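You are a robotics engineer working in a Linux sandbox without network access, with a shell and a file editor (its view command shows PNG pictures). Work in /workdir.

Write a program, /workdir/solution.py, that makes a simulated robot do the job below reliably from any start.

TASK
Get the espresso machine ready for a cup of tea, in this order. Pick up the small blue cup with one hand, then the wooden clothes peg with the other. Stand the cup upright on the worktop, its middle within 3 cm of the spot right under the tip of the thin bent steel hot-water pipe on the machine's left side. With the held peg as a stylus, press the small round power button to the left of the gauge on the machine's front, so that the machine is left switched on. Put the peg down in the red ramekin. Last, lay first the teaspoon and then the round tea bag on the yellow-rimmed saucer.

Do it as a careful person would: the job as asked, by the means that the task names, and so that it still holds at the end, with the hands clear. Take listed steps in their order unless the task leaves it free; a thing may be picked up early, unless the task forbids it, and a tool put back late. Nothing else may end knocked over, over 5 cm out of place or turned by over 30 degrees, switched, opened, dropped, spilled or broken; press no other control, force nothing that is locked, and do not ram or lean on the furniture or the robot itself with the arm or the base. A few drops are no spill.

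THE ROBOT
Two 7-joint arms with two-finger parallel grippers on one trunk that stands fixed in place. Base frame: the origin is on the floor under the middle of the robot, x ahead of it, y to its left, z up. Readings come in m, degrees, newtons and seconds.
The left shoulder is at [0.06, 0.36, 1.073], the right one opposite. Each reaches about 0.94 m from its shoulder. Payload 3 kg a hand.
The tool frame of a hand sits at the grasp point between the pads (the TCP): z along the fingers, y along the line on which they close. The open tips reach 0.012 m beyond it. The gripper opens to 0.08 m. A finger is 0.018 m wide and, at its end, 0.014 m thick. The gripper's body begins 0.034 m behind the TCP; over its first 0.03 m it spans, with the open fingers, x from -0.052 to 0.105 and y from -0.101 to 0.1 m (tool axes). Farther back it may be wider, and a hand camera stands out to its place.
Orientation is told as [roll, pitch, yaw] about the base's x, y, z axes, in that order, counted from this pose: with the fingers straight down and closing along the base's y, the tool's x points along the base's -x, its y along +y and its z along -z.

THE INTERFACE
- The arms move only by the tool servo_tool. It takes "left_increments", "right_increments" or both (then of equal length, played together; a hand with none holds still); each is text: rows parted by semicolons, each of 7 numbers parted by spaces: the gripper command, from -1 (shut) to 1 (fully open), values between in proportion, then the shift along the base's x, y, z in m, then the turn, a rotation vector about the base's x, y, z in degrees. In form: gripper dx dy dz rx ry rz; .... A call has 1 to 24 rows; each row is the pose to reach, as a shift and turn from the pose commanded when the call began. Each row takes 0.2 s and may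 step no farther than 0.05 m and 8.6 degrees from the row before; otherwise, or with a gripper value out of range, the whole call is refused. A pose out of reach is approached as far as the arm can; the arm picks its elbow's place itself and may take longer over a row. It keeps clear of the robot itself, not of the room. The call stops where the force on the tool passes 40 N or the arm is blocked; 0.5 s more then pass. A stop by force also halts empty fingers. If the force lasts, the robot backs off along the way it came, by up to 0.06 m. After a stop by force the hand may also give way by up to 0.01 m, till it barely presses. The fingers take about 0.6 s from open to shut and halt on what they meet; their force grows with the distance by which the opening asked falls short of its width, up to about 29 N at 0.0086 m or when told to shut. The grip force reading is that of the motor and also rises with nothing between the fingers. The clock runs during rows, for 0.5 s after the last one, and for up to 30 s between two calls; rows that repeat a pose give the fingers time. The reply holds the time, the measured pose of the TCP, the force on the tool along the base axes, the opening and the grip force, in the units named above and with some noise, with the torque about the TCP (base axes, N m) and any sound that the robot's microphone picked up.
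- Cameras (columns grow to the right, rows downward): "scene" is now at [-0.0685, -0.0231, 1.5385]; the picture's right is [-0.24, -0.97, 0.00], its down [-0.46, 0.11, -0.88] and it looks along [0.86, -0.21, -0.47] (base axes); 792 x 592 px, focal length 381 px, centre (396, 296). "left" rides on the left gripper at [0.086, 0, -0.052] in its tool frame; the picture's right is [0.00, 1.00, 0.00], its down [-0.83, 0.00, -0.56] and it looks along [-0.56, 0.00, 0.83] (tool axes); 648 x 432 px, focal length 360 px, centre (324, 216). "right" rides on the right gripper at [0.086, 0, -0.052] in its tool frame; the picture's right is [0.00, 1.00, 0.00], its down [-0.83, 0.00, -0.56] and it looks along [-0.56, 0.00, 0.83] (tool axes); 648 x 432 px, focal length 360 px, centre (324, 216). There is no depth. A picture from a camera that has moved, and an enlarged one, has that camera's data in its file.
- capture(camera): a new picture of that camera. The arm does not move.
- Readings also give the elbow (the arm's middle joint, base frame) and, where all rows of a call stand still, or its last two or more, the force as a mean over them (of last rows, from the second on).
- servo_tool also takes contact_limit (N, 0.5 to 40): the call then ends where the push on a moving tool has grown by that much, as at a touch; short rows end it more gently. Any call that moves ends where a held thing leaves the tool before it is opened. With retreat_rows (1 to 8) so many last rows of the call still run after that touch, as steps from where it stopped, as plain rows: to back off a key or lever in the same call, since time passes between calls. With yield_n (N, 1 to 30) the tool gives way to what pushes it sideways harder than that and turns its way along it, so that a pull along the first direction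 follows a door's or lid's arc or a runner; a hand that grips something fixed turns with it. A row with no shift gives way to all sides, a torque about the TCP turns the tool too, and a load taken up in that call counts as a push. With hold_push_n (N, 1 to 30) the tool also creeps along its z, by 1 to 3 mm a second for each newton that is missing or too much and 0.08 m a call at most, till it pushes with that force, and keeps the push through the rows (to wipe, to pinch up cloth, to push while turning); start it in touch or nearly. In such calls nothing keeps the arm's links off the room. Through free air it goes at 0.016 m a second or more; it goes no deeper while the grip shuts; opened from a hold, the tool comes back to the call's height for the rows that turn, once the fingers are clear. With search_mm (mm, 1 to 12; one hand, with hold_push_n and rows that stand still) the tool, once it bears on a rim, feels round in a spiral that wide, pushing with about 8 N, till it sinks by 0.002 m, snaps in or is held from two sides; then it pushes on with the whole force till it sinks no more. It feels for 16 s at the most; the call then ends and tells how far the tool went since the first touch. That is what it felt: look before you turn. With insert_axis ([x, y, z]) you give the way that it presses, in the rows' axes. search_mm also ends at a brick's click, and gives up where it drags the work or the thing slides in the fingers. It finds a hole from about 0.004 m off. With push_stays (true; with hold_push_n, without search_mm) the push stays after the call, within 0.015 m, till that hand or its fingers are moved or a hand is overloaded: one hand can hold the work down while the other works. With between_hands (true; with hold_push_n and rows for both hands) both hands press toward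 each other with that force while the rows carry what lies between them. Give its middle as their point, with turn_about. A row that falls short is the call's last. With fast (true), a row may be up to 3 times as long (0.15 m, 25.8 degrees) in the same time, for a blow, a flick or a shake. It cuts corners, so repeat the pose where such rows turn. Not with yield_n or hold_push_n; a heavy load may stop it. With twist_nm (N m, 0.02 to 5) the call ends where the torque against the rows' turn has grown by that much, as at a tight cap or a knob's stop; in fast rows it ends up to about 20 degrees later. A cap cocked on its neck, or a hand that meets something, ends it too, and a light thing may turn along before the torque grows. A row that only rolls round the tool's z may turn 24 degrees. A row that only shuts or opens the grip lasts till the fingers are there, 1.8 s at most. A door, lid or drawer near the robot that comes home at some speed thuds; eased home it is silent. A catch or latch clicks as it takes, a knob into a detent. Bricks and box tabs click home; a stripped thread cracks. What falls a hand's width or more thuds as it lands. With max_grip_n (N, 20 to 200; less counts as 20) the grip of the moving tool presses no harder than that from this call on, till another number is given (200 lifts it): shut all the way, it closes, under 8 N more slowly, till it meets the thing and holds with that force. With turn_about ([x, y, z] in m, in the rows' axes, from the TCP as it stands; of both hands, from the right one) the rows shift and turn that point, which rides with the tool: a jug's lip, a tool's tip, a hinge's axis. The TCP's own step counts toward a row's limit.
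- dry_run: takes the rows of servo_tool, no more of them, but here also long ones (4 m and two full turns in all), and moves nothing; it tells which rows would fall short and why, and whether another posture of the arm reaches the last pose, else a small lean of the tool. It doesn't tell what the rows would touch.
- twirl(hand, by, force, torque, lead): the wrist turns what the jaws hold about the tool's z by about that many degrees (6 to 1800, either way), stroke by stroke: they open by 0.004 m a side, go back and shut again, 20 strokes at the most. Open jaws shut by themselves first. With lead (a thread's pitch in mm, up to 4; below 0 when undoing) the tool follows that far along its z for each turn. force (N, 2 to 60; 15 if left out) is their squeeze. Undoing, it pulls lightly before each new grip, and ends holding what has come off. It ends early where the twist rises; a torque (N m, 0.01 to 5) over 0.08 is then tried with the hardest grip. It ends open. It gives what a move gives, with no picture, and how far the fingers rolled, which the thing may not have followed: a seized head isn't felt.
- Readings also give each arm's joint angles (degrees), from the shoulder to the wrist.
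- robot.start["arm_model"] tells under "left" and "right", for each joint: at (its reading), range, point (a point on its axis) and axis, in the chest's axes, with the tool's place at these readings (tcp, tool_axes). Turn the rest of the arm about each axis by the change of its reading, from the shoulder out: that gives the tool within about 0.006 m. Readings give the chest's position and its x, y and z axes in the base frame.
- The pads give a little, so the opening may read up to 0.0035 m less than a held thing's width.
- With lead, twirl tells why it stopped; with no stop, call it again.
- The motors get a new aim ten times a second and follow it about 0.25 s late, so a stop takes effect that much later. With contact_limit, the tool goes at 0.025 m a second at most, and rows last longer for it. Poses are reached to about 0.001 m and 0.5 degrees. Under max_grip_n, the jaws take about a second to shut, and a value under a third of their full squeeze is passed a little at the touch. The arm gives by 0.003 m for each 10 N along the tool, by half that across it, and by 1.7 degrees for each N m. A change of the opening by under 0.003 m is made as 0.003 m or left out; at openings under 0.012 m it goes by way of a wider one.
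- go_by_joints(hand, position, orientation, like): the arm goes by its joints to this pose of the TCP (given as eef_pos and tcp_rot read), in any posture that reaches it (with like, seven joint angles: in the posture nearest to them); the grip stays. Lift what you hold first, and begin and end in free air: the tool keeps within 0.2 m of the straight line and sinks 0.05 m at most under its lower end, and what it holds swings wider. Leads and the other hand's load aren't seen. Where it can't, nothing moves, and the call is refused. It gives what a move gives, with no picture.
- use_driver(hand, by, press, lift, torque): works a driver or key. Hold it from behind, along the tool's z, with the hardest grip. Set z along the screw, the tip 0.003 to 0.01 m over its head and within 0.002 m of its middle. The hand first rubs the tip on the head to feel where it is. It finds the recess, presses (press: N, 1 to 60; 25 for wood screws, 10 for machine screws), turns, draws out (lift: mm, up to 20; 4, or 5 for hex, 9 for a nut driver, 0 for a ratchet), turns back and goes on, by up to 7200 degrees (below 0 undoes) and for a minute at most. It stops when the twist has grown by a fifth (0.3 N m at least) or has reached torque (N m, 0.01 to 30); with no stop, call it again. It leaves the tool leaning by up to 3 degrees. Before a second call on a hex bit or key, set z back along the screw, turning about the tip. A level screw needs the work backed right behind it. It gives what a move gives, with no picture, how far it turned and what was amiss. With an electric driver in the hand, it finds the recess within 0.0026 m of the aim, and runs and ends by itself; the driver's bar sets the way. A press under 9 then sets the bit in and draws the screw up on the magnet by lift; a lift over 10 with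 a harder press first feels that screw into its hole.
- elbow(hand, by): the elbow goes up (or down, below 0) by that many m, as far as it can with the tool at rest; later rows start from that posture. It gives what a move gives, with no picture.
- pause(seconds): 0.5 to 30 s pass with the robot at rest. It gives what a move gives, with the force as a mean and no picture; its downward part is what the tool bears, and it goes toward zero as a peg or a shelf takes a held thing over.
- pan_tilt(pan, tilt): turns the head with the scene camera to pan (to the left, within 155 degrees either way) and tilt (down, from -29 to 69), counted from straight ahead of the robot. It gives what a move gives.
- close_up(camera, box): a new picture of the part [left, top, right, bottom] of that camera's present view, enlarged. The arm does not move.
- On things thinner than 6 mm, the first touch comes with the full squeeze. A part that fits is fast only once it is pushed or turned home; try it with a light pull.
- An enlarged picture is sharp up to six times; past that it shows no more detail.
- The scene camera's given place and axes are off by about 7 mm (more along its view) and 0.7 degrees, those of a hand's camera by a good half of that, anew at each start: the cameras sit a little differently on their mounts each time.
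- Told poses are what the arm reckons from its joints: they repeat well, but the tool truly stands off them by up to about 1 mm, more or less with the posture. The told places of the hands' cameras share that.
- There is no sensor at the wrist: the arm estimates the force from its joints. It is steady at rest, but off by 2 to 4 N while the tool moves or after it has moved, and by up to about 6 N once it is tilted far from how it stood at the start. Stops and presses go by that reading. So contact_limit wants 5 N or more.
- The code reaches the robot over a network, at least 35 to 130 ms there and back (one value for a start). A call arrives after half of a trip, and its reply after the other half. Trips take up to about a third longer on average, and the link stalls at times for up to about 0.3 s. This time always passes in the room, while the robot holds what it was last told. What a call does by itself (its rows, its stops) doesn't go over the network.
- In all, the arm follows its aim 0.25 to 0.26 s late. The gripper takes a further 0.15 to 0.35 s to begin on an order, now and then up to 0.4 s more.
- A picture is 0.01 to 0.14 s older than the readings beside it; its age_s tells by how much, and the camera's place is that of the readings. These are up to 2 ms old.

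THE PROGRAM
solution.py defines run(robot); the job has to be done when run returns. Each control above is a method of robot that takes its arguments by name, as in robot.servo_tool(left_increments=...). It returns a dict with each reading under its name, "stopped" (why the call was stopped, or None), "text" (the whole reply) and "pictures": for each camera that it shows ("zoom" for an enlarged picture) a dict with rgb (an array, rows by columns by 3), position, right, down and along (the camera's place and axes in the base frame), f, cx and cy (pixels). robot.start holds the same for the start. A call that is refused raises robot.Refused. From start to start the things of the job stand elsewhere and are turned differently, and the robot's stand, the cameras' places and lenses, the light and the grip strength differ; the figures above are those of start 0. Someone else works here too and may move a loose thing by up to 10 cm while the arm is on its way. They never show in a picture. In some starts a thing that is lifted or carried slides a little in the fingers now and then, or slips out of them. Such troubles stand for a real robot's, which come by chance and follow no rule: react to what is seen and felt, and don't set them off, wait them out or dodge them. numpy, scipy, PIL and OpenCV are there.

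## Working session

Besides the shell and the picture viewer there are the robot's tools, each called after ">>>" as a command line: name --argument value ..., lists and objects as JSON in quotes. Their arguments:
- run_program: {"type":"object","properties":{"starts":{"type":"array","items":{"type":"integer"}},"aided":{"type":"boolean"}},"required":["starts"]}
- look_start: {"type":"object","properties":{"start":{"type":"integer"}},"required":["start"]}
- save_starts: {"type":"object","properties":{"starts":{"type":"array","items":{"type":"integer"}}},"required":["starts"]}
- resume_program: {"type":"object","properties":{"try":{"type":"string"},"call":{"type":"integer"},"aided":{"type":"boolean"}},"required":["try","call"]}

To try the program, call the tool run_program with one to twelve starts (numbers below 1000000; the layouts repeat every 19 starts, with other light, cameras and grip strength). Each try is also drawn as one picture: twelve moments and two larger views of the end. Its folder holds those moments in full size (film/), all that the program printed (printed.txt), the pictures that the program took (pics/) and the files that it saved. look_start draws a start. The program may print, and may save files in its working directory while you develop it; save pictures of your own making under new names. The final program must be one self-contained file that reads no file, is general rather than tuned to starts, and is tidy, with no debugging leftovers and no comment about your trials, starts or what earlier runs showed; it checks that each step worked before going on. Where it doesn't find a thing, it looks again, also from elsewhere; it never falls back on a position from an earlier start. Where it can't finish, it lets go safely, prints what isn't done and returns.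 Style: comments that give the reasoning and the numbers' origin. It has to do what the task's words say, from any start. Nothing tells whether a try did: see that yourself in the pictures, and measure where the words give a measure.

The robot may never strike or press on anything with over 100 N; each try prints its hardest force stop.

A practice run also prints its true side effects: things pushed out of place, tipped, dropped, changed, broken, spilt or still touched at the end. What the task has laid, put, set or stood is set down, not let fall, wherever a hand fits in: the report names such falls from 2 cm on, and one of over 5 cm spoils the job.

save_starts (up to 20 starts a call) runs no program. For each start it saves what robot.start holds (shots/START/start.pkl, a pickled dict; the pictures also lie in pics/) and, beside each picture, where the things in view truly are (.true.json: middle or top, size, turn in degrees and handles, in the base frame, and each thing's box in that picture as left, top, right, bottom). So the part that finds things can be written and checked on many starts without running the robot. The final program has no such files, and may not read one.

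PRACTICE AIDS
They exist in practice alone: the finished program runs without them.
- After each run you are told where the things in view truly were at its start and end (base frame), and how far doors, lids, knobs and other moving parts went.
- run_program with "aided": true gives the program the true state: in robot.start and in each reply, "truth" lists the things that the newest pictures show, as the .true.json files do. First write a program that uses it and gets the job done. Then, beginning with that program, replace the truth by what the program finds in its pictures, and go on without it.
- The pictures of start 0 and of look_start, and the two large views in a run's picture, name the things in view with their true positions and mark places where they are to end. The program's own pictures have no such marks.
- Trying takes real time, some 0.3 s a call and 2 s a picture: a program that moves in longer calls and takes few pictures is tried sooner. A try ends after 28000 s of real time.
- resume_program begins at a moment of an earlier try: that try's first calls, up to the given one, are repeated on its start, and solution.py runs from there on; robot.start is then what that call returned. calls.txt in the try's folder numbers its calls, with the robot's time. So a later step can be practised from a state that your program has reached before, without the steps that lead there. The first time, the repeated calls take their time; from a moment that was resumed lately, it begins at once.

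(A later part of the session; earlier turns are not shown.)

```bash
cd /workdir && cat src/p6*.py src/p7*.py
```

```text
# ---------------------------------------------------------------- the room and the motions in it

class Room:
    """What is known of the room: the worktop's edges, the machine's pose and the loose things'."""

    def __init__(self, front, wall, hob):
        self.front, self.wall, self.hob = front, wall, hob
        self.machine = None
        self.things, self.last_seen = {}, {}
        self.stowed = set()       # the things that were put in or on their holders
        self.handled = set()      # the flat things that were picked up, and so may lie on others

    def note(self, name, pose):
        """A holder that was moved takes along what lies in it."""
        for other in self.stowed & self.things.keys():
            if RESTS[other].holder == name:
                place, axes = self.things[other]
                self.things[other] = place + pose[0] - self.last_seen[name], axes
        self.things[name], self.last_seen[name] = pose, pose[0]

    def blocks(self):
        """The obstacles by name. The fittings are measured from the worktop's edges. Till the
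        machine is found, all of the worktop counts as taken."""
        known = {
            "worktop": [block([self.front + 1, 0, WORKTOP - 0.5], [1, 2, 0.5])],
            "hob": [block([self.front + 1.05, self.hob - 1, WORKTOP], [1, 1, HOB_HEIGHT])],
            "fittings": [
                block([self.front + 1, self.wall + 1, 1], [1, 1, 2]),              # tall cabinet
                block([self.front + 1.27, 0, WALL_UNITS + 0.5], [1, 2, 0.5]),      # wall cupboards
                block([self.front + 1.1, self.hob - 1.015, WORKTOP], [1, 1, 0.053]),   # the hob's grates
                block([self.front + 1.42, 0, WORKTOP], [1, 2, 0.26]),              # kettle, at the back
                post([-0.08, 0], 0.15, 1.65)],                                     # the robot's trunk
        }
        if self.machine is None:
            known["machine"] = [block([self.front + 1.22, 0, WORKTOP], [1, 2, 0.35])]
            known["loose things"] = [block([self.front + 1, 0, WORKTOP], [1, 2, 0.08])]
        else:
            yaw = bearing(self.machine[1][:, 0])
            for name, parts in MACHINE_PARTS.items():
                known[name] = [block(placed(self.machine, (low + high)[None] / 2)[0], (high - low) / 2, yaw)
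                               for low, high in np.array(parts).reshape(-1, 3, 2).transpose(0, 2, 1)]
        for name, pose in self.things.items():
            known[name] = outline_of(name, pose)
        return known

    def all_but(self, names):
        return [b for name, blocks in self.blocks().items() if name not in names for b in blocks]

    def risk(self, places):
        """How much harm a fall from these places would do: 1 for each 0.05 m of height, and more
        near the edges, where the thing could bounce on to the floor or the hob."""
        inside = np.minimum(places[..., 0] - self.front, places[..., 1] - self.hob)
        return (places[..., 2] - WORKTOP) / 0.05 + 6 * dislike(inside - 0.03, 0.04)

    def ground(self, places):
        """The height of what a thing can come to lie on: worktop, hob, saucer or ramekin."""
        height = np.where(places[..., 1] < self.hob, HOB_HEIGHT, 0)
        for name, (radii, heights) in PROFILES.items():
            if name in self.things:
                height = np.maximum(height, np.interp(spread(places, self.things[name][0]), radii, heights, right=0))
        return WORKTOP + height

    def settle(self, name, rows):
        """The poses in which a thing rests at rows of x, y, z, yaw: it tips so that its balance is
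        lowest. The steepest is the peg's slope in the ramekin."""
        (along, under, balance), rises = KEELS[name], np.linspace(-0.65, 0.65, 27)
        ahead, heights = heading(rows[:, 3]), np.zeros((len(rises), len(rows)))
        for k, rise in enumerate(rises):
            ground = self.ground(rows[:, None, :3] + column(along * np.cos(rise)) * ahead[:, None])
            heights[k] = (ground - under / np.cos(rise) - along * np.sin(rise)).max(1)
        best = (heights + column(balance * np.sin(rises))).argmin(0)
        return level_pose(np.c_[rows[:, :2], heights[best, range(len(rows))]], rows[:, 3], rises[best])

    def retint(self, name, places, tints):
        """A thing shows otherwise against the pale holders. Over the hob and the rims, which have
        edges of their own, nothing can be told."""
        tints = np.where(column(self.ground(places)) > WORKTOP, RESTS[name].tint, tints)
        tints[places[..., 1] < self.hob] = np.nan
        for holder in PROFILES.keys() & self.things.keys():
            tints[np.abs(spread(places, self.things[holder][0]) - PROFILES[holder][0][-1] + 0.002) < 0.006] = np.nan
        return tints

    def supports(self, name):
        """What a thing lies on besides the worktop."""
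        if name not in self.handled or self.things[name][0][2] < WORKTOP + UNDERSIDE[name] + 0.002:
            return []
        blocks, centres = self.blocks(), placed(self.things[name], SHAPES[name][:, :3])
        centres[:, 2] = WORKTOP
        return [other for other in HEIGHTS if distance(blocks.get(other, []), centres).min() < 0.005]

    def lift(self, name):
        """How far a thing is raised before it is carried off: 0.02 m, and out of what it lies in."""
        return 0.02 + max([HEIGHTS[other] - SAUCER_FLOOR for other in self.supports(name)], default=0)

    def way_out(self, name):
        """The shift that draws a thing out from under the saucer's rim, where it reaches under
        that, till its spheres are a radius clear. Lifted there, it would tip the saucer."""
        if "saucer" not in self.things or name == "cup" or self.supports(name):
            return np.zeros(3)
        spokes = (placed(self.things[name], SHAPES[name][:, :3]) - self.things["saucer"][0]) * [1, 1, 0]
        shortest = min(spokes, key=np.linalg.norm)
        return unit(shortest) * np.clip(SAUCER_RADIUS + 0.014 - np.linalg.norm(shortest), 0, 0.035)

    @property
    def spot(self):
        """The place on the worktop under the pipe's tip."""
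        return np.r_[placed(self.machine, PIPE_TIP[None])[0, :2], WORKTOP]


def outline_of(name, pose):
    """Blocks round a loose thing."""
    place, yaw = pose[0], bearing(pose[1][:, 0])
    if name == "ramekin":
        return [post(place, RAMEKIN_RADIUS, WORKTOP + RAMEKIN_HEIGHT)]
    if name == "saucer":
        return [post(place, SAUCER_RADIUS, WORKTOP + SAUCER_HEIGHT)]
    if name == "tea bag":
        return [post(place, BAG_RADIUS, place[2] + 0.012)]
    if name == "cup":
        return [post(place, CUP_RADIUS, WORKTOP + CUP_HEIGHT),
                block(place + heading(yaw) * CUP_HANDLE / 2, [CUP_HANDLE / 2, 0.006, CUP_HEIGHT], yaw)]
    blocks = []
    for shape in np.split(SHAPES[name], [7] if name == "spoon" else []):      # handle and bowl
        centres = shape[:, :3] @ pose[1].T @ turn(UP, yaw)
        low, high = (centres - shape[:, 3:]).min(0), (centres + shape[:, 3:]).max(0)
        blocks.append(block(place + turn(UP, yaw) @ (low + high) / 2, (high - low) / 2, yaw))
    return blocks


def choices(*bounds):
    """Marks a motion with the ranges of its free choices. A motion takes the room, the hold (the
    thing's pose in the tool frame) where there is one, and arrays of choices; it gives a leg and a cost."""
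    def mark(motion):
        motion.bounds = list(bounds)
        return motion
    return mark


ANY_WAY, EITHER = (-np.pi, np.pi), (-1, 1)


def shifted(pose, *shifts):
    """The pose, and the poses reached from it by one shift after another."""
    poses = [pose]
    for shift in shifts:
        poses.append((poses[-1][0] + shift, pose[1]))
    return poses


def leaning(azimuth, tilt, lean, flip):
    """Tool axes: the fingers tilt from straight down toward the azimuth and close across it, and
    the hand leans to one side. flip puts the camera before or behind the fingers."""
    ahead = heading(azimuth)
    z = ahead * column(np.sin(tilt)) - UP * column(np.cos(tilt))
    return turn(ahead, lean) @ tool_axes(z, np.cross(UP, ahead) * column(sign(flip)))


def span(width, skew):
    """The opening for a rod that the fingers, 0.018 m wide, straddle askew."""
    return width / np.cos(skew) + 0.018 * np.abs(np.tan(skew))


def pinch(room, name, along, skew, R, opening, over=0.0015):
    """The leg to a flat thing, with the hold that it gives, and its cost. The fingers take it so far
    along its x, their lowest corner a little over its underside, or over a holder that is in their
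    way, which costs depth of grip. Where they close askew, the thing turns to fit them.
    A fingertip reaches 0.009 m to either side, 0.014 m outward and 0.012 m beyond the TCP."""
    (place, axes), supports = room.things[name], room.supports(name)
    point = place + column(along) * axes[:, 0]
    p = point - 0.007 * R[:, :, 2]        # it lies between the last 0.01 m of the pads
    drop = np.abs(R[:, 2]) @ [0.009, 0.014, 0.012] + np.abs(R[:, 2, 1]) * opening / 2
    p[:, 2] = point[:, 2] - UNDERSIDE[name] + over + drop
    swept = grid(np.array([-1, 0, 1]) * (0.009 + LEAST_GAP), np.linspace(-1, 1, 13), [0.012])
    tips = placed((p, R), swept * np.stack(np.broadcast_arrays(1, column(opening / 2 + 0.014 + LEAST_GAP), 1), -1))
    lost = np.maximum(room.ground(tips) + 0.001 - tips[..., 2], 0).max(1) * bool(supports)
    p[:, 2] += lost
    turned = turn(UP, skew) @ axes
    hold = compose(undo((p, R)), (point - column(along) * turned[:, :, 0], turned))
    poses = shifted((p, R), (room.lift(name) + 0.005) * UP, -0.055 * R[:, :, 2])
    near, shape, way_out = ("worktop", name, *supports), SHAPES[name], room.way_out(name)
    extra = loaded(opening, name, (hold[0] + way_out @ R, hold[1]))
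    # A thing that already lies close to another can't be asked to keep more distance than it has.
    gap = (distance(room.all_but(near), placed((place + way_out, axes), shape[:, :3])) - shape[:, 3]).min()
    extra[:, -len(shape):, 3] -= max(0, 2 * LEAST_GAP - gap)
    return Leg(poses, extra, near, len(shape) + 2, None, opening, hold), 600 * lost


@choices((-1.5, 1.5), (0, 1), (0.042, 0.052), EITHER, (0, 1))
def grip_cup(room, azimuth, slant, height, flip, steep):
    """Across the cup's body, with the handle well clear of the fingers. Under the pipe only two
    ranges of tilt keep the camera off both pipe and worktop: one with it below, one with it on top.
    The lower the grip, the less the cup can swivel in it."""
    place, axes = room.things["cup"]
    R = leaning(azimuth, np.where(flip < 0, 1.02 + 0.28 * slant, 0.72 + 0.16 * slant), 0 * slant, flip)
    way = unit(column(steep) * UP - column(1 - steep) * R[:, :, 2])
    pose = place + column(height) * UP - 0.005 * R[:, :, 2], R
    leg = Leg(shifted(pose, 0.08 * way), fingers(FULL_OPENING), ("worktop", "cup"),
              opening=FULL_OPENING, hold=compose(undo(pose), (place, axes)))
    return leg, 20 * (height - 0.042) + 2 * np.maximum(np.abs(R[:, :, 1] @ axes[:, 0]) - 0.65, 0)


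@choices(EITHER, (0.014, 0.032), (-0.2, 0.7), (-0.1, 0.1), (-0.9, 0.9), EITHER)
def grip_peg(room, end, offset, tilt, lean, skew, flip):
    """Near one end, so that the other stands out as the stylus; the round head is the better one.
    The less the fingers tilt, the longer is the line along which they hold. They open 0.0075 m
    wider on either side than the peg is thick, as they do for the spoon."""
    azimuth = bearing(room.things["peg"][1][:, 0]) + np.pi * (end < 0) + skew
    leg, cost = pinch(room, "peg", -offset * sign(end), skew, leaning(azimuth, tilt, lean, flip), span(0.028, skew))
    return leg, cost + 0.2 * (end < 0) + tilt ** 2 + 6 * np.abs(lean) + 2 * np.abs(skew) + 3 * skew ** 2


@choices((-0.045, 0.012), (-0.7, 0.7), (-0.24, 0.24), (-0.7, 0.7), EITHER, (0.0015, 0.0055))
def grip_spoon(room, along, tilt, lean, skew, flip, over):
    """Near the neck, where the spoon balances and its handle arches 0.01 m over the worktop.
    Fingers that lean roll the flat handle on its edge, so they rather take it higher up."""
    R = leaning(bearing(room.things["spoon"][1][:, 0]) + skew, tilt, lean, flip)
    arch = np.interp(along, [-0.045, -0.01], [0.3, 1])
    leg, cost = pinch(room, "spoon", along, skew, R, span(0.02, skew), over * arch)
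    askew = tilt ** 2 + 3 * np.abs(lean) + 30 * lean ** 2 + 2 * np.abs(skew)
    return leg, cost + askew + 100 * over + 60 * np.maximum(-along, 0)


@choices(ANY_WAY, (-0.7, 0.7), (0.006, 0.016))
def grip_bag(room, azimuth, tilt, play):
    """Across its middle, rather the narrow way: it folds between the fingers and springs back later."""
    none, askew = 0 * tilt, azimuth - bearing(room.things["tea bag"][1][:, 0])
    opening = 0.04 + 0.009 * np.sin(askew) ** 2 + play
    leg, cost = pinch(room, "tea bag", none, none, leaning(azimuth, tilt, none, none), opening)
    return leg, cost + 2 * tilt ** 2 + 0.4 * np.sin(askew) ** 2 - 100 * (play - 0.016)


def setting(name, hold, goal, near, *shifts):
    """The leg that brings a held thing to the pose goal, with room for the fingers to open."""
    poses = shifted(compose(goal, undo(hold)), *shifts)
    return Leg(poses, loaded(FREED[name], name, hold), near, len(SHAPES[name]) + 2, name, FREED[name])


def set_aside(name):
    """The motion that puts a thing on any free place of the worktop, as it lay: within reach, and
    half a spoon's length from the edges."""
    @choices((0, 1), (0, 1), ANY_WAY)
    def motion(room, hold, depth, width, yaw):
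        place = np.c_[room.front + 0.07 + 0.2 * depth, room.hob + 0.07 + (room.wall - room.hob - 0.14) * width,
                      0 * yaw + WORKTOP + UNDERSIDE[name] + 0.001]
        taken = room.all_but(["worktop"]) + [post(room.spot, 0.04, 1)]
        leg = setting(name, hold, (place, turn(UP, yaw)), ("worktop",), 0.03 * UP, 0.04 * UP)
        return leg, 2 * dislike(distance(taken, place) - 0.04, 0.04)
    return motion


@choices((-0.3, 1.4), (0, 0.008), (0.1, 1.2))
def stand_cup(room, hold, azimuth, short, slope):
    """With its handle, the cup's middle lies 0.02 m off its axis; halfway between the two goes on
    the spot. The cup may stay a little short of it where the hand needs the room."""
    axes = turn(UP, azimuth - bearing(hold[1][..., 2, :]))
    place = room.spot - 0.01 * axes[:, :, 0] - column(short) * heading(azimuth)
    way = UP * column(np.sin(slope)) - heading(azimuth) * column(np.cos(slope))
    return setting("cup", hold, (place, axes), ("worktop",), 0.015 * UP, 0.065 * way), 60 * short


def stylus(hold):
    """+1 where the peg's head is the end that stands out of the fingers, -1 where its fork is."""
    return sign(np.einsum("...i,...i", hold[0], hold[1][..., 0]))


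def pointing(hold, tip, way, roll):
    """The pose of a held peg whose free end lies at tip and points along way."""
    x = way * column(stylus(hold))
    return tip - PEG_HALF * way, turn(x, roll) @ tool_axes(x, UP)[..., [2, 0, 1]]


@choices((-0.5, 0.5), (-0.5, 0.5), ANY_WAY)
def press_button(room, hold, aside, down, roll):
    """The tip goes along the button's axis, from 0.03 m before it to 0.004 m past its face. The
    peg points as nearly that way as can be, lest it swivel in the fingers."""
    across, inward, _ = room.machine[1].T
    way = unit(inward + column(aside) * across - column(down) * UP)
    goal = pointing(hold, placed(room.machine, BUTTON[None])[0] + 0.004 * inward, way, roll)
    poses = shifted(compose(goal, undo(hold)), -0.034 * inward)
    return Leg(poses, loaded(2 * PEG_RADIUS, "peg", hold), ("panel",), len(SHAPES["peg"])), 5 * (aside ** 2 + down ** 2)


@choices(ANY_WAY, (0.6, 1.0), ANY_WAY)
def stow_peg(room, hold, azimuth, slope, roll):
    """The peg is longer than the ramekin is wide, so it goes in aslant, its free end just over the
    far side of the floor. Let go, it sinks on the rim: by 0.017 m from the steepest slope."""
    way = heading(azimuth) * column(np.cos(slope)) - UP * column(np.sin(slope))
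    tip = room.things["ramekin"][0] + (RAMEKIN_FLOOR_RADIUS - 0.009) * heading(azimuth) + (RAMEKIN_FLOOR + 0.006) * UP
    leg = setting("peg", hold, pointing(hold, tip, way, roll), ("ramekin",), 0.055 * UP - 0.015 * heading(azimuth))
    return leg._replace(free=len(SHAPES["peg"])), 2 * (slope - 0.6)


@choices(ANY_WAY, EITHER)
def lay_spoon(room, hold, yaw, side):
    """To one side of the saucer, which leaves the other to the tea bag, with the bowl well inside.
    The handle stands out over the rim, and had better not point at the tea bag. The spoon comes
    down level till its handle is on the rim, so the bowl sinks by 0.01 m when it is let go."""
    axes = turn(UP, yaw)
    place = room.things["saucer"][0] + 0.018 * column(sign(side)) * axes[:, :, 1] - 0.01 * axes[:, :, 0] + 0.016 * UP
    end, bag = place - SPOON_HALF * axes[:, :, 0], room.things.get("tea bag")
    cost = 0 if bag is None else 2 * dislike(spread(end, bag[0]) - 0.03, 0.03)
    return setting("spoon", hold, (place, axes), ("saucer", "worktop"), 0.07 * UP), cost


@choices(ANY_WAY, ANY_WAY, (0, 0.03))
def lay_bag(room, hold, yaw, azimuth, off):
    """As near the saucer's middle as the spoon allows, and just so high that the opened fingers
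    stay off its slope."""
    middle, axes = room.things["saucer"][0], turn(UP, yaw)
    place = middle + column(off) * heading(azimuth)
    corners = grid([-0.009, 0.009], np.array([-1, 1]) * (FREED["tea bag"] / 2 + 0.014), [0.012])
    out = spread(placed(compose((place, axes), undo(hold)), corners), middle).max(1)
    height = np.interp(out, [SAUCER_FLOOR_RADIUS, SAUCER_RADIUS], [SAUCER_FLOOR, SAUCER_HEIGHT]) + LEAST_GAP
    return setting("tea bag", hold, (place + column(height) * UP, axes), ("saucer", "worktop"), 0.07 * UP), 60 * out


GRIPS = {"cup": grip_cup, "peg": grip_peg, "spoon": grip_spoon, "tea bag": grip_bag}
# ---------------------------------------------------------------- moving

PARKED = np.radians([25, -50, 0, 120, 0, 110, 0])    # folded beside the head, far from the worktop
GUARD = 8       # N: a push that ends a close approach; the force reading itself strays by up to 4


class NoWay(Setback):
    """The planner found no motion. It searches at random, so it may find one next time."""


class Hands:
    """Moves both arms through the room."""

    def __init__(self, robot):
        self.rig = Rig(robot)
        self.arms = self.left, self.right = Arm(self.rig, "left"), Arm(self.rig, "right")
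        self.rng = np.random.default_rng(0)       # for the searches
        self.room = None

    def other(self, arm):
        return self.left if arm is self.right else self.right

    def space(self, arm, postures=None):
        """The room with the other arm in it, as it stands or in all the given postures."""
        return Space(arm.chain, self.room.blocks(), self.other(arm).spheres(postures))

    def check(self, stopped=None):
        """After a move: the loads must still be in the fingers, and nothing was in the way."""
        for arm in self.arms:
            if arm.load and not arm.holds():
                name, arm.load = arm.load, None
                self.room.last_seen[name] = compose(arm.pose, arm.hold)[0]
                arm.grip(FREED[name])
                self.back_off(arm)
                raise Setback(f"the {name} slipped out of the fingers")
        if stopped:
            raise Setback(f"a move was stopped: {stopped}")

    def passable(self, arm, leg):
        """Whether the hand can go straight from where it is through a leg's poses, in their order."""
        leg = leg._replace(poses=[stack_of(arm.pose), *leg.poses])
        _, gap, freedom, miss = self.space(arm).follow(arm.q[None], leg)
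        return gap[0] > 0.001 and freedom[0] > 0 and miss[0] < 0.001

    def back_off(self, arm):
        """What the fingers lost may stand between them, so they leave it by a cup's height:
        straight up if there is room, or else backward."""
        p, R = arm.pose
        for way in (UP, unit(UP - R[:, 2]), -R[:, 2]):
            goal = p + CUP_HEIGHT * way, R
            if self.passable(arm, Leg([stack_of(goal)], arm.extra(), ("worktop",), 2)):
                arm.line(goal, 0.015)
                return

    def risk(self, arm, q):
        """The cup counts threefold: it could tip over or break."""
        if not arm.load:
            return np.zeros(len(q))
        return self.room.risk(compose(arm.chain.pose(q), arm.hold)[0]) * (3 if arm.load == "cup" else 1)

    def go(self, arm, goal):
        """Goes to a posture by a free way, unless the arm is within a degree of it."""
        if np.abs(goal - arm.q).max() < 0.02:
            return
        way = route(self.space(arm), arm.q, goal, arm.extra(), lambda q: self.risk(arm, q), self.rng)
        if way is None:
            raise NoWay(f"the {arm.side} arm finds no free way")
        for posture in way:
            for q in hops(arm.chain, arm.q, posture):
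                self.check(arm.hop(q))

    def park(self, arm):
        """The last joint stays as it is: that saves turning it."""
        if np.abs(arm.q - PARKED)[:6].max() > 0.15:
            self.go(arm, np.r_[PARKED[:6], np.clip(arm.q[6], -1.5, 1.5)])

    def give_way(self, arm, postures, gap=0.02):
        """Takes an arm out of the way of the other's postures. A load stays low over the worktop,
        and the cup upright."""
        space = self.space(arm, postures)
        if space.gap_to_other(*arm.spheres())[0] > gap:
            return
        if not arm.load:
            return self.park(arm)
        room, axes = self.room, compose(arm.pose, arm.hold)[1]

        def propose(x, y, z, yaw, roll, pitch):
            thing = np.stack([x, y, z], -1), turn(UP, yaw) @ turn(np.stack([roll, pitch, 0 * roll], -1), 1.0) @ axes
            return [(Leg([compose(thing, undo(arm.hold))], arm.extra()), 0.3 * room.risk(thing[0]))]
        tip = (-0.05, 0.05) if arm.load == "cup" else (-1, 1)
        bounds = [(room.front - 0.05, room.front + 0.35), (room.hob, room.wall), (WORKTOP + 0.02, WORKTOP + 0.35),
                  ANY_WAY, tip, tip]
        space.apart += gap - 0.02
        self.go(arm, self.plan(arm, space, propose, [bounds], "make room", least=0.012).postures[0])

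    def plan(self, arm, space, propose, bounds, purpose, **options):
        for _ in range(3):
            plan = search(space, arm.q, propose, bounds, self.rng, **options)
            if plan:
                return plan
        raise NoWay(f"the {arm.side} arm finds no way to {purpose}")

    def reach(self, arm, plan):
        """Goes to where a plan's leg begins. Where there is no way, the other arm makes more room."""
        postures = np.r_[np.linspace(arm.q, plan.postures[-1], 8), plan.postures]
        self.give_way(self.other(arm), postures)
        try:
            self.go(arm, plan.postures[-1])
        except NoWay:
            self.give_way(self.other(arm), postures, 0.07)
            self.go(arm, plan.postures[-1])

    def approach(self, arm, propose, bounds, purpose, look):
        """Goes to where a leg begins and calls look() there, since things may have been moved.
        Returns the leg as fitted to what was seen. It is planned anew where it no longer fits or
        no longer begins within a step of the hand."""
        for _ in range(4):
            plan = self.plan(arm, Space(arm.chain, self.room.blocks()), propose, bounds, purpose)
            if not arm.load:
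                arm.grip(max(arm.asked, plan.leg.opening))
            self.reach(arm, plan)
            if not arm.load:
                arm.grip(plan.leg.opening)
            look(plan)
            leg = subset(propose(*column(plan.choice))[0][0], [0])
            close = len(between(arm.pose, only(leg.poses[-1]))) == 1
            if close and self.passable(arm, leg._replace(poses=leg.poses[::-1])):
                return subset(leg, 0)
        raise Setback(f"things keep moving as the {arm.side} hand comes to {purpose}")

    def enter(self, arm, poses):
        """Follows poses, given last to first, gently. Returns whether a touch ended it early."""
        for pose in poses[::-1]:
            touched = arm.line(pose, contact_limit=GUARD)
            self.check()
            if touched:
                return True
        return False

    def leave(self, arm, poses):
        """Follows poses away from the work, at 0.075 m a second."""
        for pose in poses:
            self.check(arm.line(pose, 0.015))

    def aim(self, arm, target, distances, elevations, azimuths=ANY_WAY, cost=None, postures=None):
        """Brings a hand's camera to look at the target, with nothing in between. cost prices the
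        camera's axes. The other arm may be about to take the given postures."""
        now, dead_ends = self.space(arm), []

        def propose(azimuth, elevation, away, roll):
            along = heading(azimuth) * column(np.cos(elevation)) - UP * column(np.sin(elevation))
            # The target sits a little above the picture's middle, away from the fingers.
            camera = turn(along, roll) @ tool_axes(along, heading(azimuth)) @ turn(X, -0.15)
            R = camera @ CAMERA_AXES.T
            p = target - column(away) * along - R @ CAMERA_AT
            # The last 0.07 m before the target are its own and its holder's room.
            sight = target - column(np.linspace(0.07, away, 9, axis=1)) * along[:, None]
            hindrance = 3 * dislike(now.gap_of_points(sight), 0.015)
            hindrance += sum(4 * dislike(np.linalg.norm(p - end, axis=1), 0.15) for end in dead_ends)
            return [(Leg([(p, R)], arm.extra()), 3 * away + hindrance + (cost(camera) if cost else 0))]
        bounds = [[azimuths, elevations, distances, ANY_WAY]]
        while len(dead_ends) < 3:
            plan = self.plan(arm, self.space(arm, postures), propose, bounds, "get a view", least=0.012)
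            try:
                return self.go(arm, plan.postures[0])
            except NoWay:
                dead_ends.append(plan.poses[0][0])
        raise NoWay(f"the {arm.side} arm finds no way to a view")
```

```bash
cd /workdir && cat src/p9*.py
```

```text
# ---------------------------------------------------------------- the job

TRIES = 8       # for each step: four with the grip that the hand has, and four more with a new one


class Job(Eyes):
    """The steps of the task. Each checks its result, and can be begun anew after a setback."""

    def __init__(self, robot):
        super().__init__(robot)
        self.pressed = False      # whether the button may have been pressed since the lamp was seen dark
        self.setbacks = 0         # in the present step

    def take(self, arm, name, *uses):
        """Picks a thing up with a grip that suits the motions which are to follow."""
        if arm.load == name:
            return
        room, motions = self.room, [GRIPS[name], *uses]
        cuts = np.cumsum([len(motion.bounds) for motion in motions])

        def propose(*choice):
            leg, cost = motions[0](room, *choice[:cuts[0]])
            return [(leg, cost)] + [use(room, leg.hold, *choice[a:b]) for use, a, b in zip(uses, cuts, cuts[1:])]
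        self.locate(name)
        leg = self.approach(arm, propose, [motion.bounds for motion in motions], f"take the {name}",
                            lambda plan: self.confirm(self.view(arm), name))
        if self.enter(arm, leg.poses) and np.linalg.norm(arm.pose[0] - leg.poses[0][0]) > LEAST_GAP:
            self.leave(arm, leg.poses[1:])
            del room.things[name]
            raise Setback(f"the fingers met something on their way to the {name}")
        arm.grip(0.0)
        arm.load, arm.hold, way_out, lift = name, leg.hold, room.way_out(name), room.lift(name)
        del room.things[name]
        room.stowed.discard(name)
        room.handled |= {name} & RESTS.keys()
        if not arm.holds():
            arm.load = None
            arm.grip(leg.opening)
            self.leave(arm, leg.poses[1:])
            raise Setback(f"the fingers missed the {name}")
        if way_out.any():
            self.enter(arm, shifted(arm.pose, way_out + 0.001 * UP)[1:])
        self.leave(arm, shifted(arm.pose, lift * UP)[1:])

    def bring(self, arm, motion, purpose, look):
        """Carries the load to where a motion with it begins, and returns that motion's leg."""
        def propose(*choice):
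            return [motion(self.room, arm.hold, *choice)]
        return self.approach(arm, propose, [motion.bounds], purpose, look)

    def put(self, arm, motion, look=lambda plan: None, beyond=0.0):
        """Sets the load down: it may go beyond its place by that much to find the ground. A touch
        up to 0.015 m early is taken for the ground, since the load may have slid in the fingers."""
        name = arm.load
        leg = self.bring(arm, motion, f"put the {name} down", look)
        p, R = leg.poses[0]
        if self.enter(arm, [(p - beyond * UP, R), *leg.poses[1:]]) and np.linalg.norm(arm.pose[0] - p) > 0.015:
            self.leave(arm, leg.poses[1:])
            raise Setback(f"the {name} met something on its way down")
        place, axes = compose(arm.pose, arm.hold)
        self.room.note(name, (place - (place[2] - WORKTOP) * UP * (name == "cup"), axes))
        arm.load = None
        arm.grip(leg.opening)
        self.leave(arm, leg.poses[1:])

    def watch(self, plan, target, elevations, azimuths, cost=lambda along: 0):
        """Brings the right camera to see the target and, from the side, the peg in the left hand."""
        closing = self.left.pose[1][:, 1]
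        self.aim(self.right, target, (0.24, 0.42), elevations, azimuths, postures=plan.postures, cost=lambda camera:
                 cost(camera[:, :, 2]) + 6 * np.maximum(0.6 - np.abs(camera[:, :, 2] @ closing), 0))

    def look_round(self):
        """The machine stands at the back, toward the corner. Two views of it, with the camera
        rolled apart, let the camera's own errors be told from the machine's place."""
        if self.room is None:
            self.see_room()
        room, right = self.room, self.right
        self.park(self.left)
        if room.machine is None:
            aside = self.rng.uniform(-0.1, 0.2) if self.setbacks else 0
            self.aim(right, np.array([room.front + 0.26, room.wall - 0.33 + aside, PANEL_HEIGHT + 0.02]),
                     (0.22, 0.3), (0.15, 0.4), np.array([0.55, 0.9]) - 2 * aside)
            self.see_machine()
        first = Picture(self.panels[0][0], right.mount).axes
        self.aim(right, room.machine[0], (0.2, 0.3), (0.3, 0.7), bearing(room.machine[1][:, 1]) + np.array([-0.5, 0.5]),
                 lambda camera: camera[:, :, 0] @ first[:, 0] + 3 * camera[:, :, 2] @ first[:, 2])
        self.see_machine()
        self.first_pictures[1].correct(right.mount)
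        self.glance(self.first_pictures[1])

    def take_cup(self):
        self.take(self.right, "cup", stand_cup)

    def take_peg(self):
        self.take_cup()
        self.locate("ramekin")
        self.take(self.left, "peg", press_button, stow_peg)

    def place_cup(self):
        if self.right.load or not self.cup_stands():
            self.take_cup()
            self.put(self.right, stand_cup, beyond=0.003)
            if not self.cup_stands():
                raise Setback("the cup is not under the pipe")

    def lamp_is_lit(self, picture):
        glow = lamp_glow(picture, self.room.machine)
        if abs(glow) < 0.4:       # less than half of its rim tells either way
            raise Setback("the power lamp is not in sight")
        return glow > 0

    def switch_on(self):
        """The button toggles, so after a press the lamp decides whether to press again."""
        left, room = self.left, self.room
        inward = room.machine[1][:, 1]
        if self.pressed:
            self.aim(self.right, room.machine[0], (0.24, 0.4), (0, 0.8), bearing(inward) + np.array([-0.6, 0.6]))
            if self.lamp_is_lit(self.see_machine()):
                return
            self.pressed = False
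        self.locate("ramekin")
        self.take(left, "peg", press_button, stow_peg)

        def look(plan):
            self.watch(plan, placed(room.machine, BUTTON[None])[0] - 0.01 * inward, (-0.1, 0.8),
                       bearing(inward) + np.array([-0.8, 0.8]), lambda along: 6 * np.maximum(0.75 - along @ inward, 0))
            self.see_peg(self.see_machine())
        leg = self.bring(left, press_button, "press the button", look)
        self.leave(left, leg.poses[1:])
        self.pressed = True
        self.press(leg.poses[0], inward)
        self.leave(left, leg.poses[1:])
        picture = self.see_machine()
        self.see_peg(picture)
        if not self.lamp_is_lit(picture):
            self.pressed = False
            raise Setback("the machine is still off")

    def press(self, pose, inward):
        """Goes in by 0.002 m at a time, less than the button's travel, till it clicks or the push is
        more than the 25 N that a switch takes. The range allows for a peg that slides back."""
        rest = np.array(self.rig.readings["left_ft_force"])
        for depth in np.arange(-0.008, 0.015, 0.002):
            self.left.line((pose[0] + depth * inward, pose[1]), 0.005, contact_limit=15)
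            readings = self.rig.readings
            if "click" in str(readings.get("heard")) or (rest - readings["left_ft_force"]) @ inward > 27:
                break

    def deliver(self, arm, name, motion, look):
        """Takes a thing to its holder, unless it was put there and is still seen there. One that
        fell there is picked up and set down properly, unless that keeps failing."""
        if arm.load != name and (name in self.room.stowed or self.setbacks == TRIES - 1) and self.rests(name):
            self.room.stowed.add(name)
            return
        self.locate(RESTS[name].holder)
        self.take(arm, name, motion)
        self.put(arm, motion, look)
        self.room.stowed.add(name)
        if arm is self.left:
            self.park(arm)
        if not self.rests(name):
            raise Setback(f"the {name} is not seen in its place")

    def put_peg_away(self):
        left = self.left

        def look(plan):
            self.watch(plan, self.room.things["ramekin"][0] + 0.06 * UP, (0.4, 1.2), (0.7, 2.9))
            picture = self.view(self.right)
            self.see_peg(picture)
            self.confirm(picture, "ramekin")
        self.deliver(left, "peg", stow_peg, look)

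    def lay(self, name, motion):
        self.deliver(self.right, name, motion, lambda plan: self.confirm(self.view(self.right), "saucer"))

    def let_go(self):
        """Sets down whatever is still held, and takes the hands away."""
        for arm in self.arms:
            if arm.load:
                self.put(arm, set_aside(arm.load), beyond=0.003)
        for arm in self.arms[::-1]:
            self.park(arm)

    def attempt(self, step):
        """Repeats a step till it works. A grip with which it keeps failing is given up for a new one."""
        for count in range(TRIES):
            self.setbacks = count
            try:
                if count == TRIES // 2 and self.room:
                    self.let_go()
                step()
                return True
            except (Setback, ValueError) as setback:      # a fit or a search may meet a degenerate case
                print(f"Setback: {setback}.")
        return False

    def run(self):
        placings = [("put the peg in the ramekin", self.put_peg_away),
                    ("lay the teaspoon on the saucer", lambda: self.lay("spoon", lay_spoon)),
                    ("lay the tea bag on the saucer", lambda: self.lay("tea bag", lay_bag))]
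        standing = ("stand the cup under the pipe", self.place_cup)
        steps = [("find the machine", self.look_round), ("pick up the cup", self.take_cup),
                 ("pick up the peg", self.take_peg), standing, ("switch the machine on", self.switch_on), *placings]
        done = {}
        # Things may have been moved meanwhile. Gone through again, a step only looks, unless it is undone.
        for words, step in (*steps, placings[1], placings[0], standing):
            done[words] = self.attempt(step)
            if not done[words]:
                break
        undone = [words for words, _ in steps if not done.get(words)]
        if self.room and not self.attempt(self.let_go):
            undone.append("take the hands clear")
        print("Not done: " + "; ".join(undone) + "." if undone else "All done.")


def run(robot):
    Job(robot).run()
```

```bash
cd /workdir && cat src/p2*.py src/p3*.py
```

```text
# ---------------------------------------------------------------- pictures

class Picture:
    """A picture with its camera, corrected by the mount error (shift and turn in camera axes).
    The parts of it that lie behind the spheres in hidden are left out of every match."""

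    def __init__(self, shot, mount, hidden=()):
        self.shot, self.hidden, self.cache = shot, hidden, {}
        self.rgb, self.f, self.middle = shot["rgb"], shot["f"], np.array([shot["cx"], shot["cy"]])
        self.correct(mount)

    def correct(self, mount):
        told = np.stack([self.shot["right"], self.shot["down"], self.shot["along"]], -1)
        self.position = np.asarray(self.shot["position"]) + told @ mount[:3]
        self.axes = told @ turn(mount[3:], 1.0)

    def project(self, points):
        local = (points - self.position) @ self.axes
        return self.middle + self.f * local[..., :2] / np.maximum(local[..., 2:], 1e-3)

    def sight(self, places):
        """Unit vectors from places toward the camera."""
        return unit(self.position - places)

    def layers(self, blur):
        """Logarithms of red, green, blue and of the grain, so that their differences don't depend
        on light and colour cast. 12 grey levels are added to keep the noise of dark parts down.
        The blur (pixels) is rounded to a few steps, so that the layers can be used again."""
        blur = 0.7 * 1.5 ** max(0, round(np.log(blur / 0.7) / np.log(1.5)))
        if blur not in self.cache:
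            colours = np.log(cv2.GaussianBlur(np.asarray(self.rgb, np.float32), (0, 0), 0.7) + 12)
            grain = ndimage.gaussian_gradient_magnitude(colours.mean(2), 0.7)
            layers = cv2.GaussianBlur(np.dstack([colours, np.log(grain + 0.02)]), (0, 0), blur)
            covered = np.zeros(layers.shape[:2], np.uint8)
            for *centre, radius in self.hidden:
                ray = centre - self.position
                if ray @ self.axes[:, 2] > radius + 0.01:
                    rim = placed((np.array(centre), tool_axes(ray, self.axes[:, 0])), ring(radius, 0, 12))
                    cv2.fillConvexPoly(covered, np.clip(self.project(rim), -9999, 9999).astype(np.int32), 1)
            layers[covered > 0] = np.nan
            self.cache[blur] = layers
        return self.cache[blur]

    def votes(self, edges, poses, slack, retint=None):
        """How well each edge shows, from -1 to 1, with the model at each of the poses; nan where it
        is out of sight. The two sides of an edge are compared at the distance slack from it.
        retint(places, tints) may fit the tints to the places where the edges come to lie."""
        size = np.linalg.norm(poses[0].mean(0) - self.position) / self.f     # of a pixel there
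        slack = max(slack, 1.2 * size)
        layers = self.layers(0.4 * slack / size)
        step = np.minimum(slack, edges[:, 6:7]) * edges[:, 3:6]
        points = np.r_[edges[:, :3] - step, edges[:, :3] + slack * edges[:, 3:6]]
        points = np.c_[points, np.ones(len(points))].T.astype(np.float32)
        cx, cy = self.middle - 0.5            # OpenCV counts from the middle of the first pixel
        camera = np.array([[self.f, 0, cx], [0, self.f, cy], [0, 0, 1]]) @ self.axes.T
        views = camera @ np.concatenate([poses[1], column(poses[0] - self.position)], -1)
        u, v, depth = (views.reshape(-1, 4).astype(np.float32) @ points).reshape(len(views), 3, -1).transpose(1, 0, 2)
        depth = np.maximum(depth, 1e-3)
        seen = cv2.remap(layers, u / depth, v / depth, cv2.INTER_LINEAR, borderValue=(np.nan,) * 4)
        inside, outside = np.split(seen, 2, 1)
        tints = edges[:, 7:].astype(np.float32)
        tints = retint(placed(poses, edges[:, :3]), tints) if retint else tints
        return np.tanh(np.einsum("...c,...c", inside - outside, tints))

    def match(self, edges, poses, slack, retint=None):
        """The mean vote for each pose. Edges out of sight count half against it: less than wrong
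        ones, but a pose must not gain by hiding them."""
        scores = []
        for first in range(0, len(poses[0]), 2000):       # in batches that cv2.remap takes
            votes = self.votes(edges, [part[first:first + 2000] for part in poses], slack, retint)
            scores.append(np.nansum(votes, 1) / (len(edges) - np.isnan(votes).sum(1) / 2))
        return np.concatenate(scores)


def pad_corners(picture, corners):
    """Where each open finger's dark pad juts into the light finger: a wedge that shows against any
    background. Returns the two pixels and how well they match. The windows searched allow for
    three times the mount's usual error."""
    grey = np.log(picture.rgb.mean(2, dtype=np.float32) + 8)
    y, x = np.mgrid[-14:15, -14:15]
    maps = []
    for side, guess in zip((1, -1), picture.project(corners)):
        wedge = np.clip(0.85 * side * x - 0.52 * np.abs(y) + 0.5, 0, 1).astype(np.float32)
        match = np.pad(cv2.matchTemplate(grey, -wedge, cv2.TM_CCOEFF_NORMED), 14)
        match[:, np.abs(np.arange(match.shape[1]) - guess[0]) > 80] = 0
        match[np.abs(np.arange(match.shape[0]) - guess[1]) > 55] = 0
        maps.append(match)
    # The camera hardly rolls on its mount, so both corners lie within a few rows of each other.
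    row = sum(ndimage.maximum_filter1d(m.max(1), 9) for m in maps).argmax()
    pixels, quality = [], 1.0
    for match in maps:
        band = match[row - 5:row + 6]
        i, j = np.unravel_index(band.argmax(), band.shape)
        pixels.append([j + 0.5, row - 5 + i + 0.5])
        quality = min(quality, band[i, j])
    return np.array(pixels), quality


def calibrate(pads, panels=(), machine=(0, 0, 0)):
    """The likeliest mount error, given its usual size, and the machine's x, y and yaw. pads is a
    shot, the pads' corners and their pixels; panels are shots with the pixels of the two buttons.
    The pads are near and the buttons far, which tells the camera's shift from its turn. A corner
    is located to about 1.5 pixels, and a button, fitted with the whole panel, to 0.5."""

    def miss(values):
        mount, (x, y, yaw) = values[:6] * MOUNT_ERROR, values[6:]
        buttons = placed(level_pose([x, y, PANEL_HEIGHT], yaw), np.array([BUTTON, -BUTTON]))
        misses = [(Picture(pads[0], mount).project(pads[1]) - pads[2]) / 1.5]
        misses += [(Picture(shot, mount).project(buttons) - pixels) / 0.5 for shot, pixels in panels]
        return np.r_[values[:6], np.concatenate(misses).ravel()]
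    values = optimize.least_squares(miss, np.r_[np.zeros(6), machine]).x
    return values[:6] * MOUNT_ERROR, level_pose([*values[6:8], PANEL_HEIGHT], values[8])
# ---------------------------------------------------------------- finding things

# A thing is found by its edges. An edge is a point in the thing's frame, the way out of the thing,
# how far in there is room to look, and a tint: weights on the layers that give 1 for a clear step.
# A model gives a thing's edges for a line of sight, the unit vector from it to the camera. The
# divisors of the tints are the steps measured at the faintest edges of each kind.
LIGHTER = np.array([1, 1, 1, 0]) / 0.9
BLUER = np.array([-1, 0, 1, 0]) / 0.2
REDDER = np.array([1, -0.5, -0.5, 0]) / 0.25
YELLOWER = np.array([0.5, 0.5, -1, 0]) / 0.1
TANNER = np.array([-0.4, 1.4, -1, 0]) / 0.12      # yellower, where red counts for nothing
GRAINIER = np.array([0, 0, 0, 1]) / 0.6
X, Y = np.eye(3)[:2]


def edges_at(points, outward, depth, tint):
    return np.concatenate([np.broadcast_to(part, (len(points), size))
                           for part, size in ((points, 3), (outward, 3), (column(depth), 1), (tint, 4))], 1)


def straight(first, last, count, outward, depth, tint):
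    return edges_at(np.linspace(first, last, count), outward, depth, tint)


def vessel_edges(foot, wall, inside, height, tint, sight):
    """A cup or ramekin, white inside and tinted outside, from its radii. The steeper the sight,
    the more of the opening shows and the less of the wall; an edge is left out where what lies
    beside it shows too narrow to be sampled."""
    across = heading(bearing(sight) + np.pi / 2)
    front = heading(bearing(sight) + np.linspace(-1.1, 1.1, 9))
    down = sight[2] * front - np.hypot(*sight[:2]) * UP
    edges = [edges_at(inside * front + height * UP, -down, 0.01, tint)]
    if sight[2] > 0.2:
        back = heading(bearing(sight) + np.linspace(1.5, 2 * np.pi - 1.5, 12))
        edges.append(edges_at(inside * back + height * UP, unit(back + 0.5 * UP), 0.01, LIGHTER / 2 - tint / 2))
    if sight[2] < 0.97:
        edges.append(edges_at(foot * front + 0.002 * UP, down, 0.01, tint))
    if sight[2] < 0.85:
        top = height - 0.005 - 0.015 * np.tan(np.arcsin(sight[2]))
        edges += [straight(wall * side + 0.008 * UP, wall * side + top * UP, 6, side, 0.01, tint)
                  for side in (across, -across)]
    return np.concatenate(edges)


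def cup_edges(sight):
    return vessel_edges(0.0275, CUP_RADIUS, 0.026, CUP_HEIGHT, BLUER, sight)


def handle_edges():
    """The cup's handle is a loop 0.008 m wide; its upper bow shows from above."""
    bow = np.array([[0.034, 0, 0.05], [0.041, 0, 0.05], [0.048, 0, 0.049], [0.055, 0, 0.046], [0.06, 0, 0.04]])
    tint = LIGHTER / 2 + BLUER / 2
    return np.concatenate([edges_at(bow + 0.0045 * side, side, 0.004, tint) for side in (Y, -Y)])


def ramekin_edges(sight):
    return vessel_edges(0.0395, 0.0415, 0.039, RAMEKIN_HEIGHT, REDDER, sight)


def saucer_edges(sight):
    """Its rim is a band 0.004 m wide: lighter than the worktop, and yellower than hob, floor and saucer."""
    return np.r_[edges_at(ring(SAUCER_RADIUS, 0.015, 32), ring(1, 0, 32), 0.002, LIGHTER + YELLOWER),
                 edges_at(ring(SAUCER_RADIUS - 0.004, 0.016, 16), -ring(1, 0, 16), 0.002, YELLOWER)]


def peg_edges(sight, tint=LIGHTER / 2 - BLUER / 2):
    """A rod with round ends. Both ends are taken as alike; either serves as the stylus."""
    across = unit(np.cross(sight, X))
    arc = heading([-0.9, -0.45, 0.45, 0.9]) @ [np.cross(across, sight), across, sight]
    edges = []
    for side in (-1, 1):
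        rim = side * 0.0078 * across
        edges += [straight(rim - 0.046 * X, rim + 0.046 * X, 12, side * across, 0.004, tint),
                  edges_at(side * (0.048 * X + 0.007 * arc), side * arc, 0.01, tint)]
    return np.concatenate(edges)


def spoon_edges(sight, tint=LIGHTER):
    """The handle narrows and rises toward the neck; the bowl is an ellipse. Upside down, it looks
    0.003 m smaller, as its rim mirrors the worktop, so that edge is taken 1.5 times as broad."""
    along = np.linspace(-0.065, 0.02, 10)
    line = np.c_[along, 0 * along, np.interp(along, [-0.07, -0.02, 0.02], [0.003, 0.01, 0.012])]
    widths = np.interp(along, [-0.06, 0.02], [0.0048, 0.0025])
    bowl = np.delete(ring(1, 0, 18), 9, 0)
    return np.concatenate([*[edges_at(line + np.outer(widths, side), side, widths, tint) for side in (Y, -Y)],
                           edges_at([[-SPOON_HALF, 0, 0.003]] * 2, -X, 0.01, tint),
                           edges_at([0.0475, 0, 0.008] + bowl * [0.0215, 0.0135, 0], 1.5 * bowl, 0.005, tint)])


def bag_edges(sight, tint=LIGHTER):
    """It is a little oval: 0.049 by 0.04 m."""
    return edges_at(ring(1, 0.005, 24) * [0.0245, 0.02, 1], ring(1, 0, 24), 0.01, tint)


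def dial_edges(centre, radius, count, tint):
    around = ring(1, 0, count)[:, [0, 2, 1]]
    return edges_at(centre + radius * around, around, radius, tint)


def panel_edges(sight):
    """On the cream front, the gauge and the buttons are colourless and the unlit brew lamp is dark."""
    return np.r_[dial_edges(GAUGE, 0.0218, 20, -YELLOWER),
                 dial_edges(0.001 * Y + BUTTON, 0.0088, 10, -YELLOWER),
                 dial_edges(0.001 * Y - BUTTON, 0.0088, 10, -YELLOWER),
                 dial_edges(LAMP * [-1, 1, 1], 0.0037, 6, -LIGHTER)]


def climb(score, start, steps):
    """Pattern search, with steps that shrink where no neighbour is better; score(tries, share) is
    told what share of the first steps is left. Returns the best place reached and its score."""
    pattern = grid(*[[0, -step, step] if step else [0] for step in steps])
    for share in 0.5 ** np.arange(5):
        for _ in range(6):
            scores = score(start + share * pattern, share)
            start = start + share * pattern[scores.argmax()]
            if not scores.argmax():
                break
    return start, scores.max()


def poses_of(rows):
    """Level poses from rows of x, y, z, yaw."""
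    return level_pose(rows[..., :3], rows[..., 3])


def spot_thing(picture, model, places, yaws, rise=0.0, settle=poses_of, retint=None):
    """Tries a model at all places and yaws, then fits it at the best few that differ; with rise,
    in height too. settle gives the poses for rows of x, y, z, yaw. Returns the best score and pose.
    The first slack spans the places' spacing of 0.004 to 0.005 m; it narrows as the fit does."""
    sights = picture.sight(places + 0.02 * UP)
    # Places that are seen from nearly the same side share one model.
    groups = np.unique(np.round(sights / 0.3), axis=0, return_inverse=True)[1].ravel()
    scores = np.zeros((len(yaws), len(places)))
    for k, yaw in enumerate(yaws):
        for rows in (groups == group for group in np.unique(groups)):
            edges = model(unit(sights[rows].mean(0)) @ turn(UP, yaw))
            scores[k, rows] = picture.match(edges, settle(np.insert(places[rows], 3, yaw, 1)), 0.005, retint)
    found = [(0.0, None)]
    while len(found) <= 8 and scores.size and scores.max() > 0.2:
        k, i = np.unravel_index(scores.argmax(), scores.shape)
        scores[np.ix_(np.abs(wrap(yaws - yaws[k])) < 1, spread(places, places[i]) < 0.015)] = 0
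        edges = model(sights[i] @ turn(UP, yaws[k]))
        best, score = climb(lambda rows, share: picture.match(edges, settle(rows), 0.002 + 0.002 * share, retint),
                            np.r_[places[i], yaws[k]], [0.003, 0.003, rise, 0.05 * (len(yaws) > 1)])
        found.append((score, only(settle(best[None]))))
    return max(found, key=lambda each: each[0])


def border(pictures, first, last, outward, limits):
    """Where the dark worktop ends: the offset of a line beyond which it gets lighter, close by and
    farther off. It is taken from the first of the pictures that shows it."""
    offsets = np.arange(*limits, 0.001)
    edges = straight(np.r_[first, WORKTOP], np.r_[last, WORKTOP], 40, outward, 1, -LIGHTER)
    poses = level_pose(np.outer(offsets, np.abs(outward)), 0 * offsets)
    for picture in pictures:
        scores = np.mean([picture.match(edges, poses, slack) for slack in (0.002, 0.005, 0.012, 0.025)], 0)
        if scores.max() > 0.6:        # more than half of the line, at all of the slacks
            return offsets[scores.argmax()]
    raise Setback("the worktop's edges are not in sight")


def handle_pose(picture, place):
    """The pose of a cup at this place, or None where its handle doesn't show: one side of it has
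    to, from so high up that the cup can't hide it."""
    poses = level_pose(np.tile(place, (90, 1)), evenly(90))
    scores = picture.match(handle_edges(), poses, 0.003)
    return (place, poses[1][scores.argmax()]) if scores.max() > 0.35 and picture.sight(place)[2] > 0.6 else None


def slipped(hold, rows):
    """A hold after slips along the pads (tool x and z) and a swivel between them."""
    return compose((rows[:, [0]] * X + rows[:, [1]] * UP, turn(Y, rows[:, 2])), hold)


def peg_hold(picture, tool, hold):
    """Fits the hold on the peg to a picture from the side, for slips of up to the pads' width and
    swivels of up to 50 degrees. The hold stays as it was where less than a quarter of the outline shows."""
    place, axes = compose(tool, hold)
    edges = peg_edges(picture.sight(place) @ axes, TANNER)

    def score(rows, share):
        shown = picture.match(edges, compose(tool, slipped(hold, rows)), 0.002 + 0.002 * share)
        return shown - np.linalg.norm(rows * [6, 6, 0.2], axis=1)      # small slips are likelier
    tries = grid(np.arange(-6, 7) * 0.003, np.arange(-6, 7) * 0.003, np.arange(-17, 18) * 0.05)
    best, shown = climb(score, tries[score(tries, 1).argmax()], [0.002, 0.002, 0.03])
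    return only(slipped(hold, best[None])) if shown > 0.25 else hold


def lamp_glow(picture, machine):
    """Near 1 where the lamp over the power button is lighter than the panel, near -1 where it is dark."""
    return picture.match(dial_edges(LAMP, 0.0037, 12, 2 * LIGHTER), stack_of(machine), 0.003)[0]


# How the things look on the worktop, the most distinctive first: model, yaws to try, heights of its
# origin and of its top, and the least score. That lies between what the thing and other things get.
Look = namedtuple("Look", "model yaws origin top least")
LOOKS = {
    "saucer": Look(saucer_edges, evenly(1), 0, SAUCER_HEIGHT, 0.65),
    "ramekin": Look(ramekin_edges, evenly(1), 0, RAMEKIN_HEIGHT, 0.5),
    "cup": Look(cup_edges, evenly(1), 0, CUP_HEIGHT, 0.55),
    "spoon": Look(spoon_edges, evenly(56), 0, 0.008, 0.72),
    "peg": Look(peg_edges, evenly(24, np.pi), PEG_RADIUS, PEG_RADIUS, 0.72),
    "tea bag": Look(bag_edges, evenly(4, np.pi), 0, 0.006, 0.8),
}

# How they look where they are to end: the holder, the tint against it, a pose that they rest in,
# how far from the holder's middle that pose's origin and the edges that count may lie, and the
# least score, halfway between a full and an empty holder's. The peg leans on the rim. The spoon
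# counts by its bowl, and the saucer's rim, 0.015 m with the slack, has edges of its own.
Rest = namedtuple("Rest", "holder tint yaws pose reach within least")
RESTS = {
    "peg": Rest("ramekin", TANNER, evenly(48), (np.array([0.017, 0, 0.04]), turn(Y, -0.6)), 0.012, 1, 0.47),
    "spoon": Rest("saucer", GRAINIER, evenly(56), (np.array([-0.0475, 0, 0.013]), turn(Y, 0.1)), 0.048, 0.06, 0.35),
    "tea bag": Rest("saucer", YELLOWER * 1.3, evenly(4, np.pi), (0.007 * UP, np.eye(3)), 0.045, 0.06, 0.62),
}


def spot_resting(picture, name, middle, rival=0.0):
    """The pose of a thing in or on its holder, which stands at middle, or None. It has to show
    better there than the rival score that it got elsewhere."""
    rest = RESTS[name]

    def model(sight):
        edges = LOOKS[name].model(sight @ rest.pose[1], rest.tint)
        return np.c_[placed(rest.pose, edges[:, :3]), edges[:, 3:6] @ rest.pose[1].T, edges[:, 6:]]

    def retint(places, tints, beyond=LIGHTER):
        out = column(spread(places, middle)) - rest.within
        return np.where(out < 0, tints, np.where(out < 0.015, np.nan, beyond))

    def settle(rows):
        """Keeps the fit from sliding out of the holder."""
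        over = np.maximum(spread(rows, middle) / rest.reach, 1)
        return level_pose(middle + (rows[:, :3] - middle) / column(over), rows[:, 3])
    places = middle + grid(np.arange(-12, 13) * 0.004, np.arange(-12, 13) * 0.004, [0])
    pose = spot_thing(picture, model, places[spread(places, middle) <= rest.reach], rest.yaws, 0, settle, retint)[1]
    if pose is None:
        return None
    # What sticks out over the worktop helps to find the pose, but only what is on the holder decides.
    edges = model(picture.sight(pose[0]) @ pose[1])
    score = picture.match(edges, stack_of(pose), 0.004, partial(retint, beyond=np.nan))[0]
    return compose(pose, rest.pose) if score > max(rest.least, rival) else None
```

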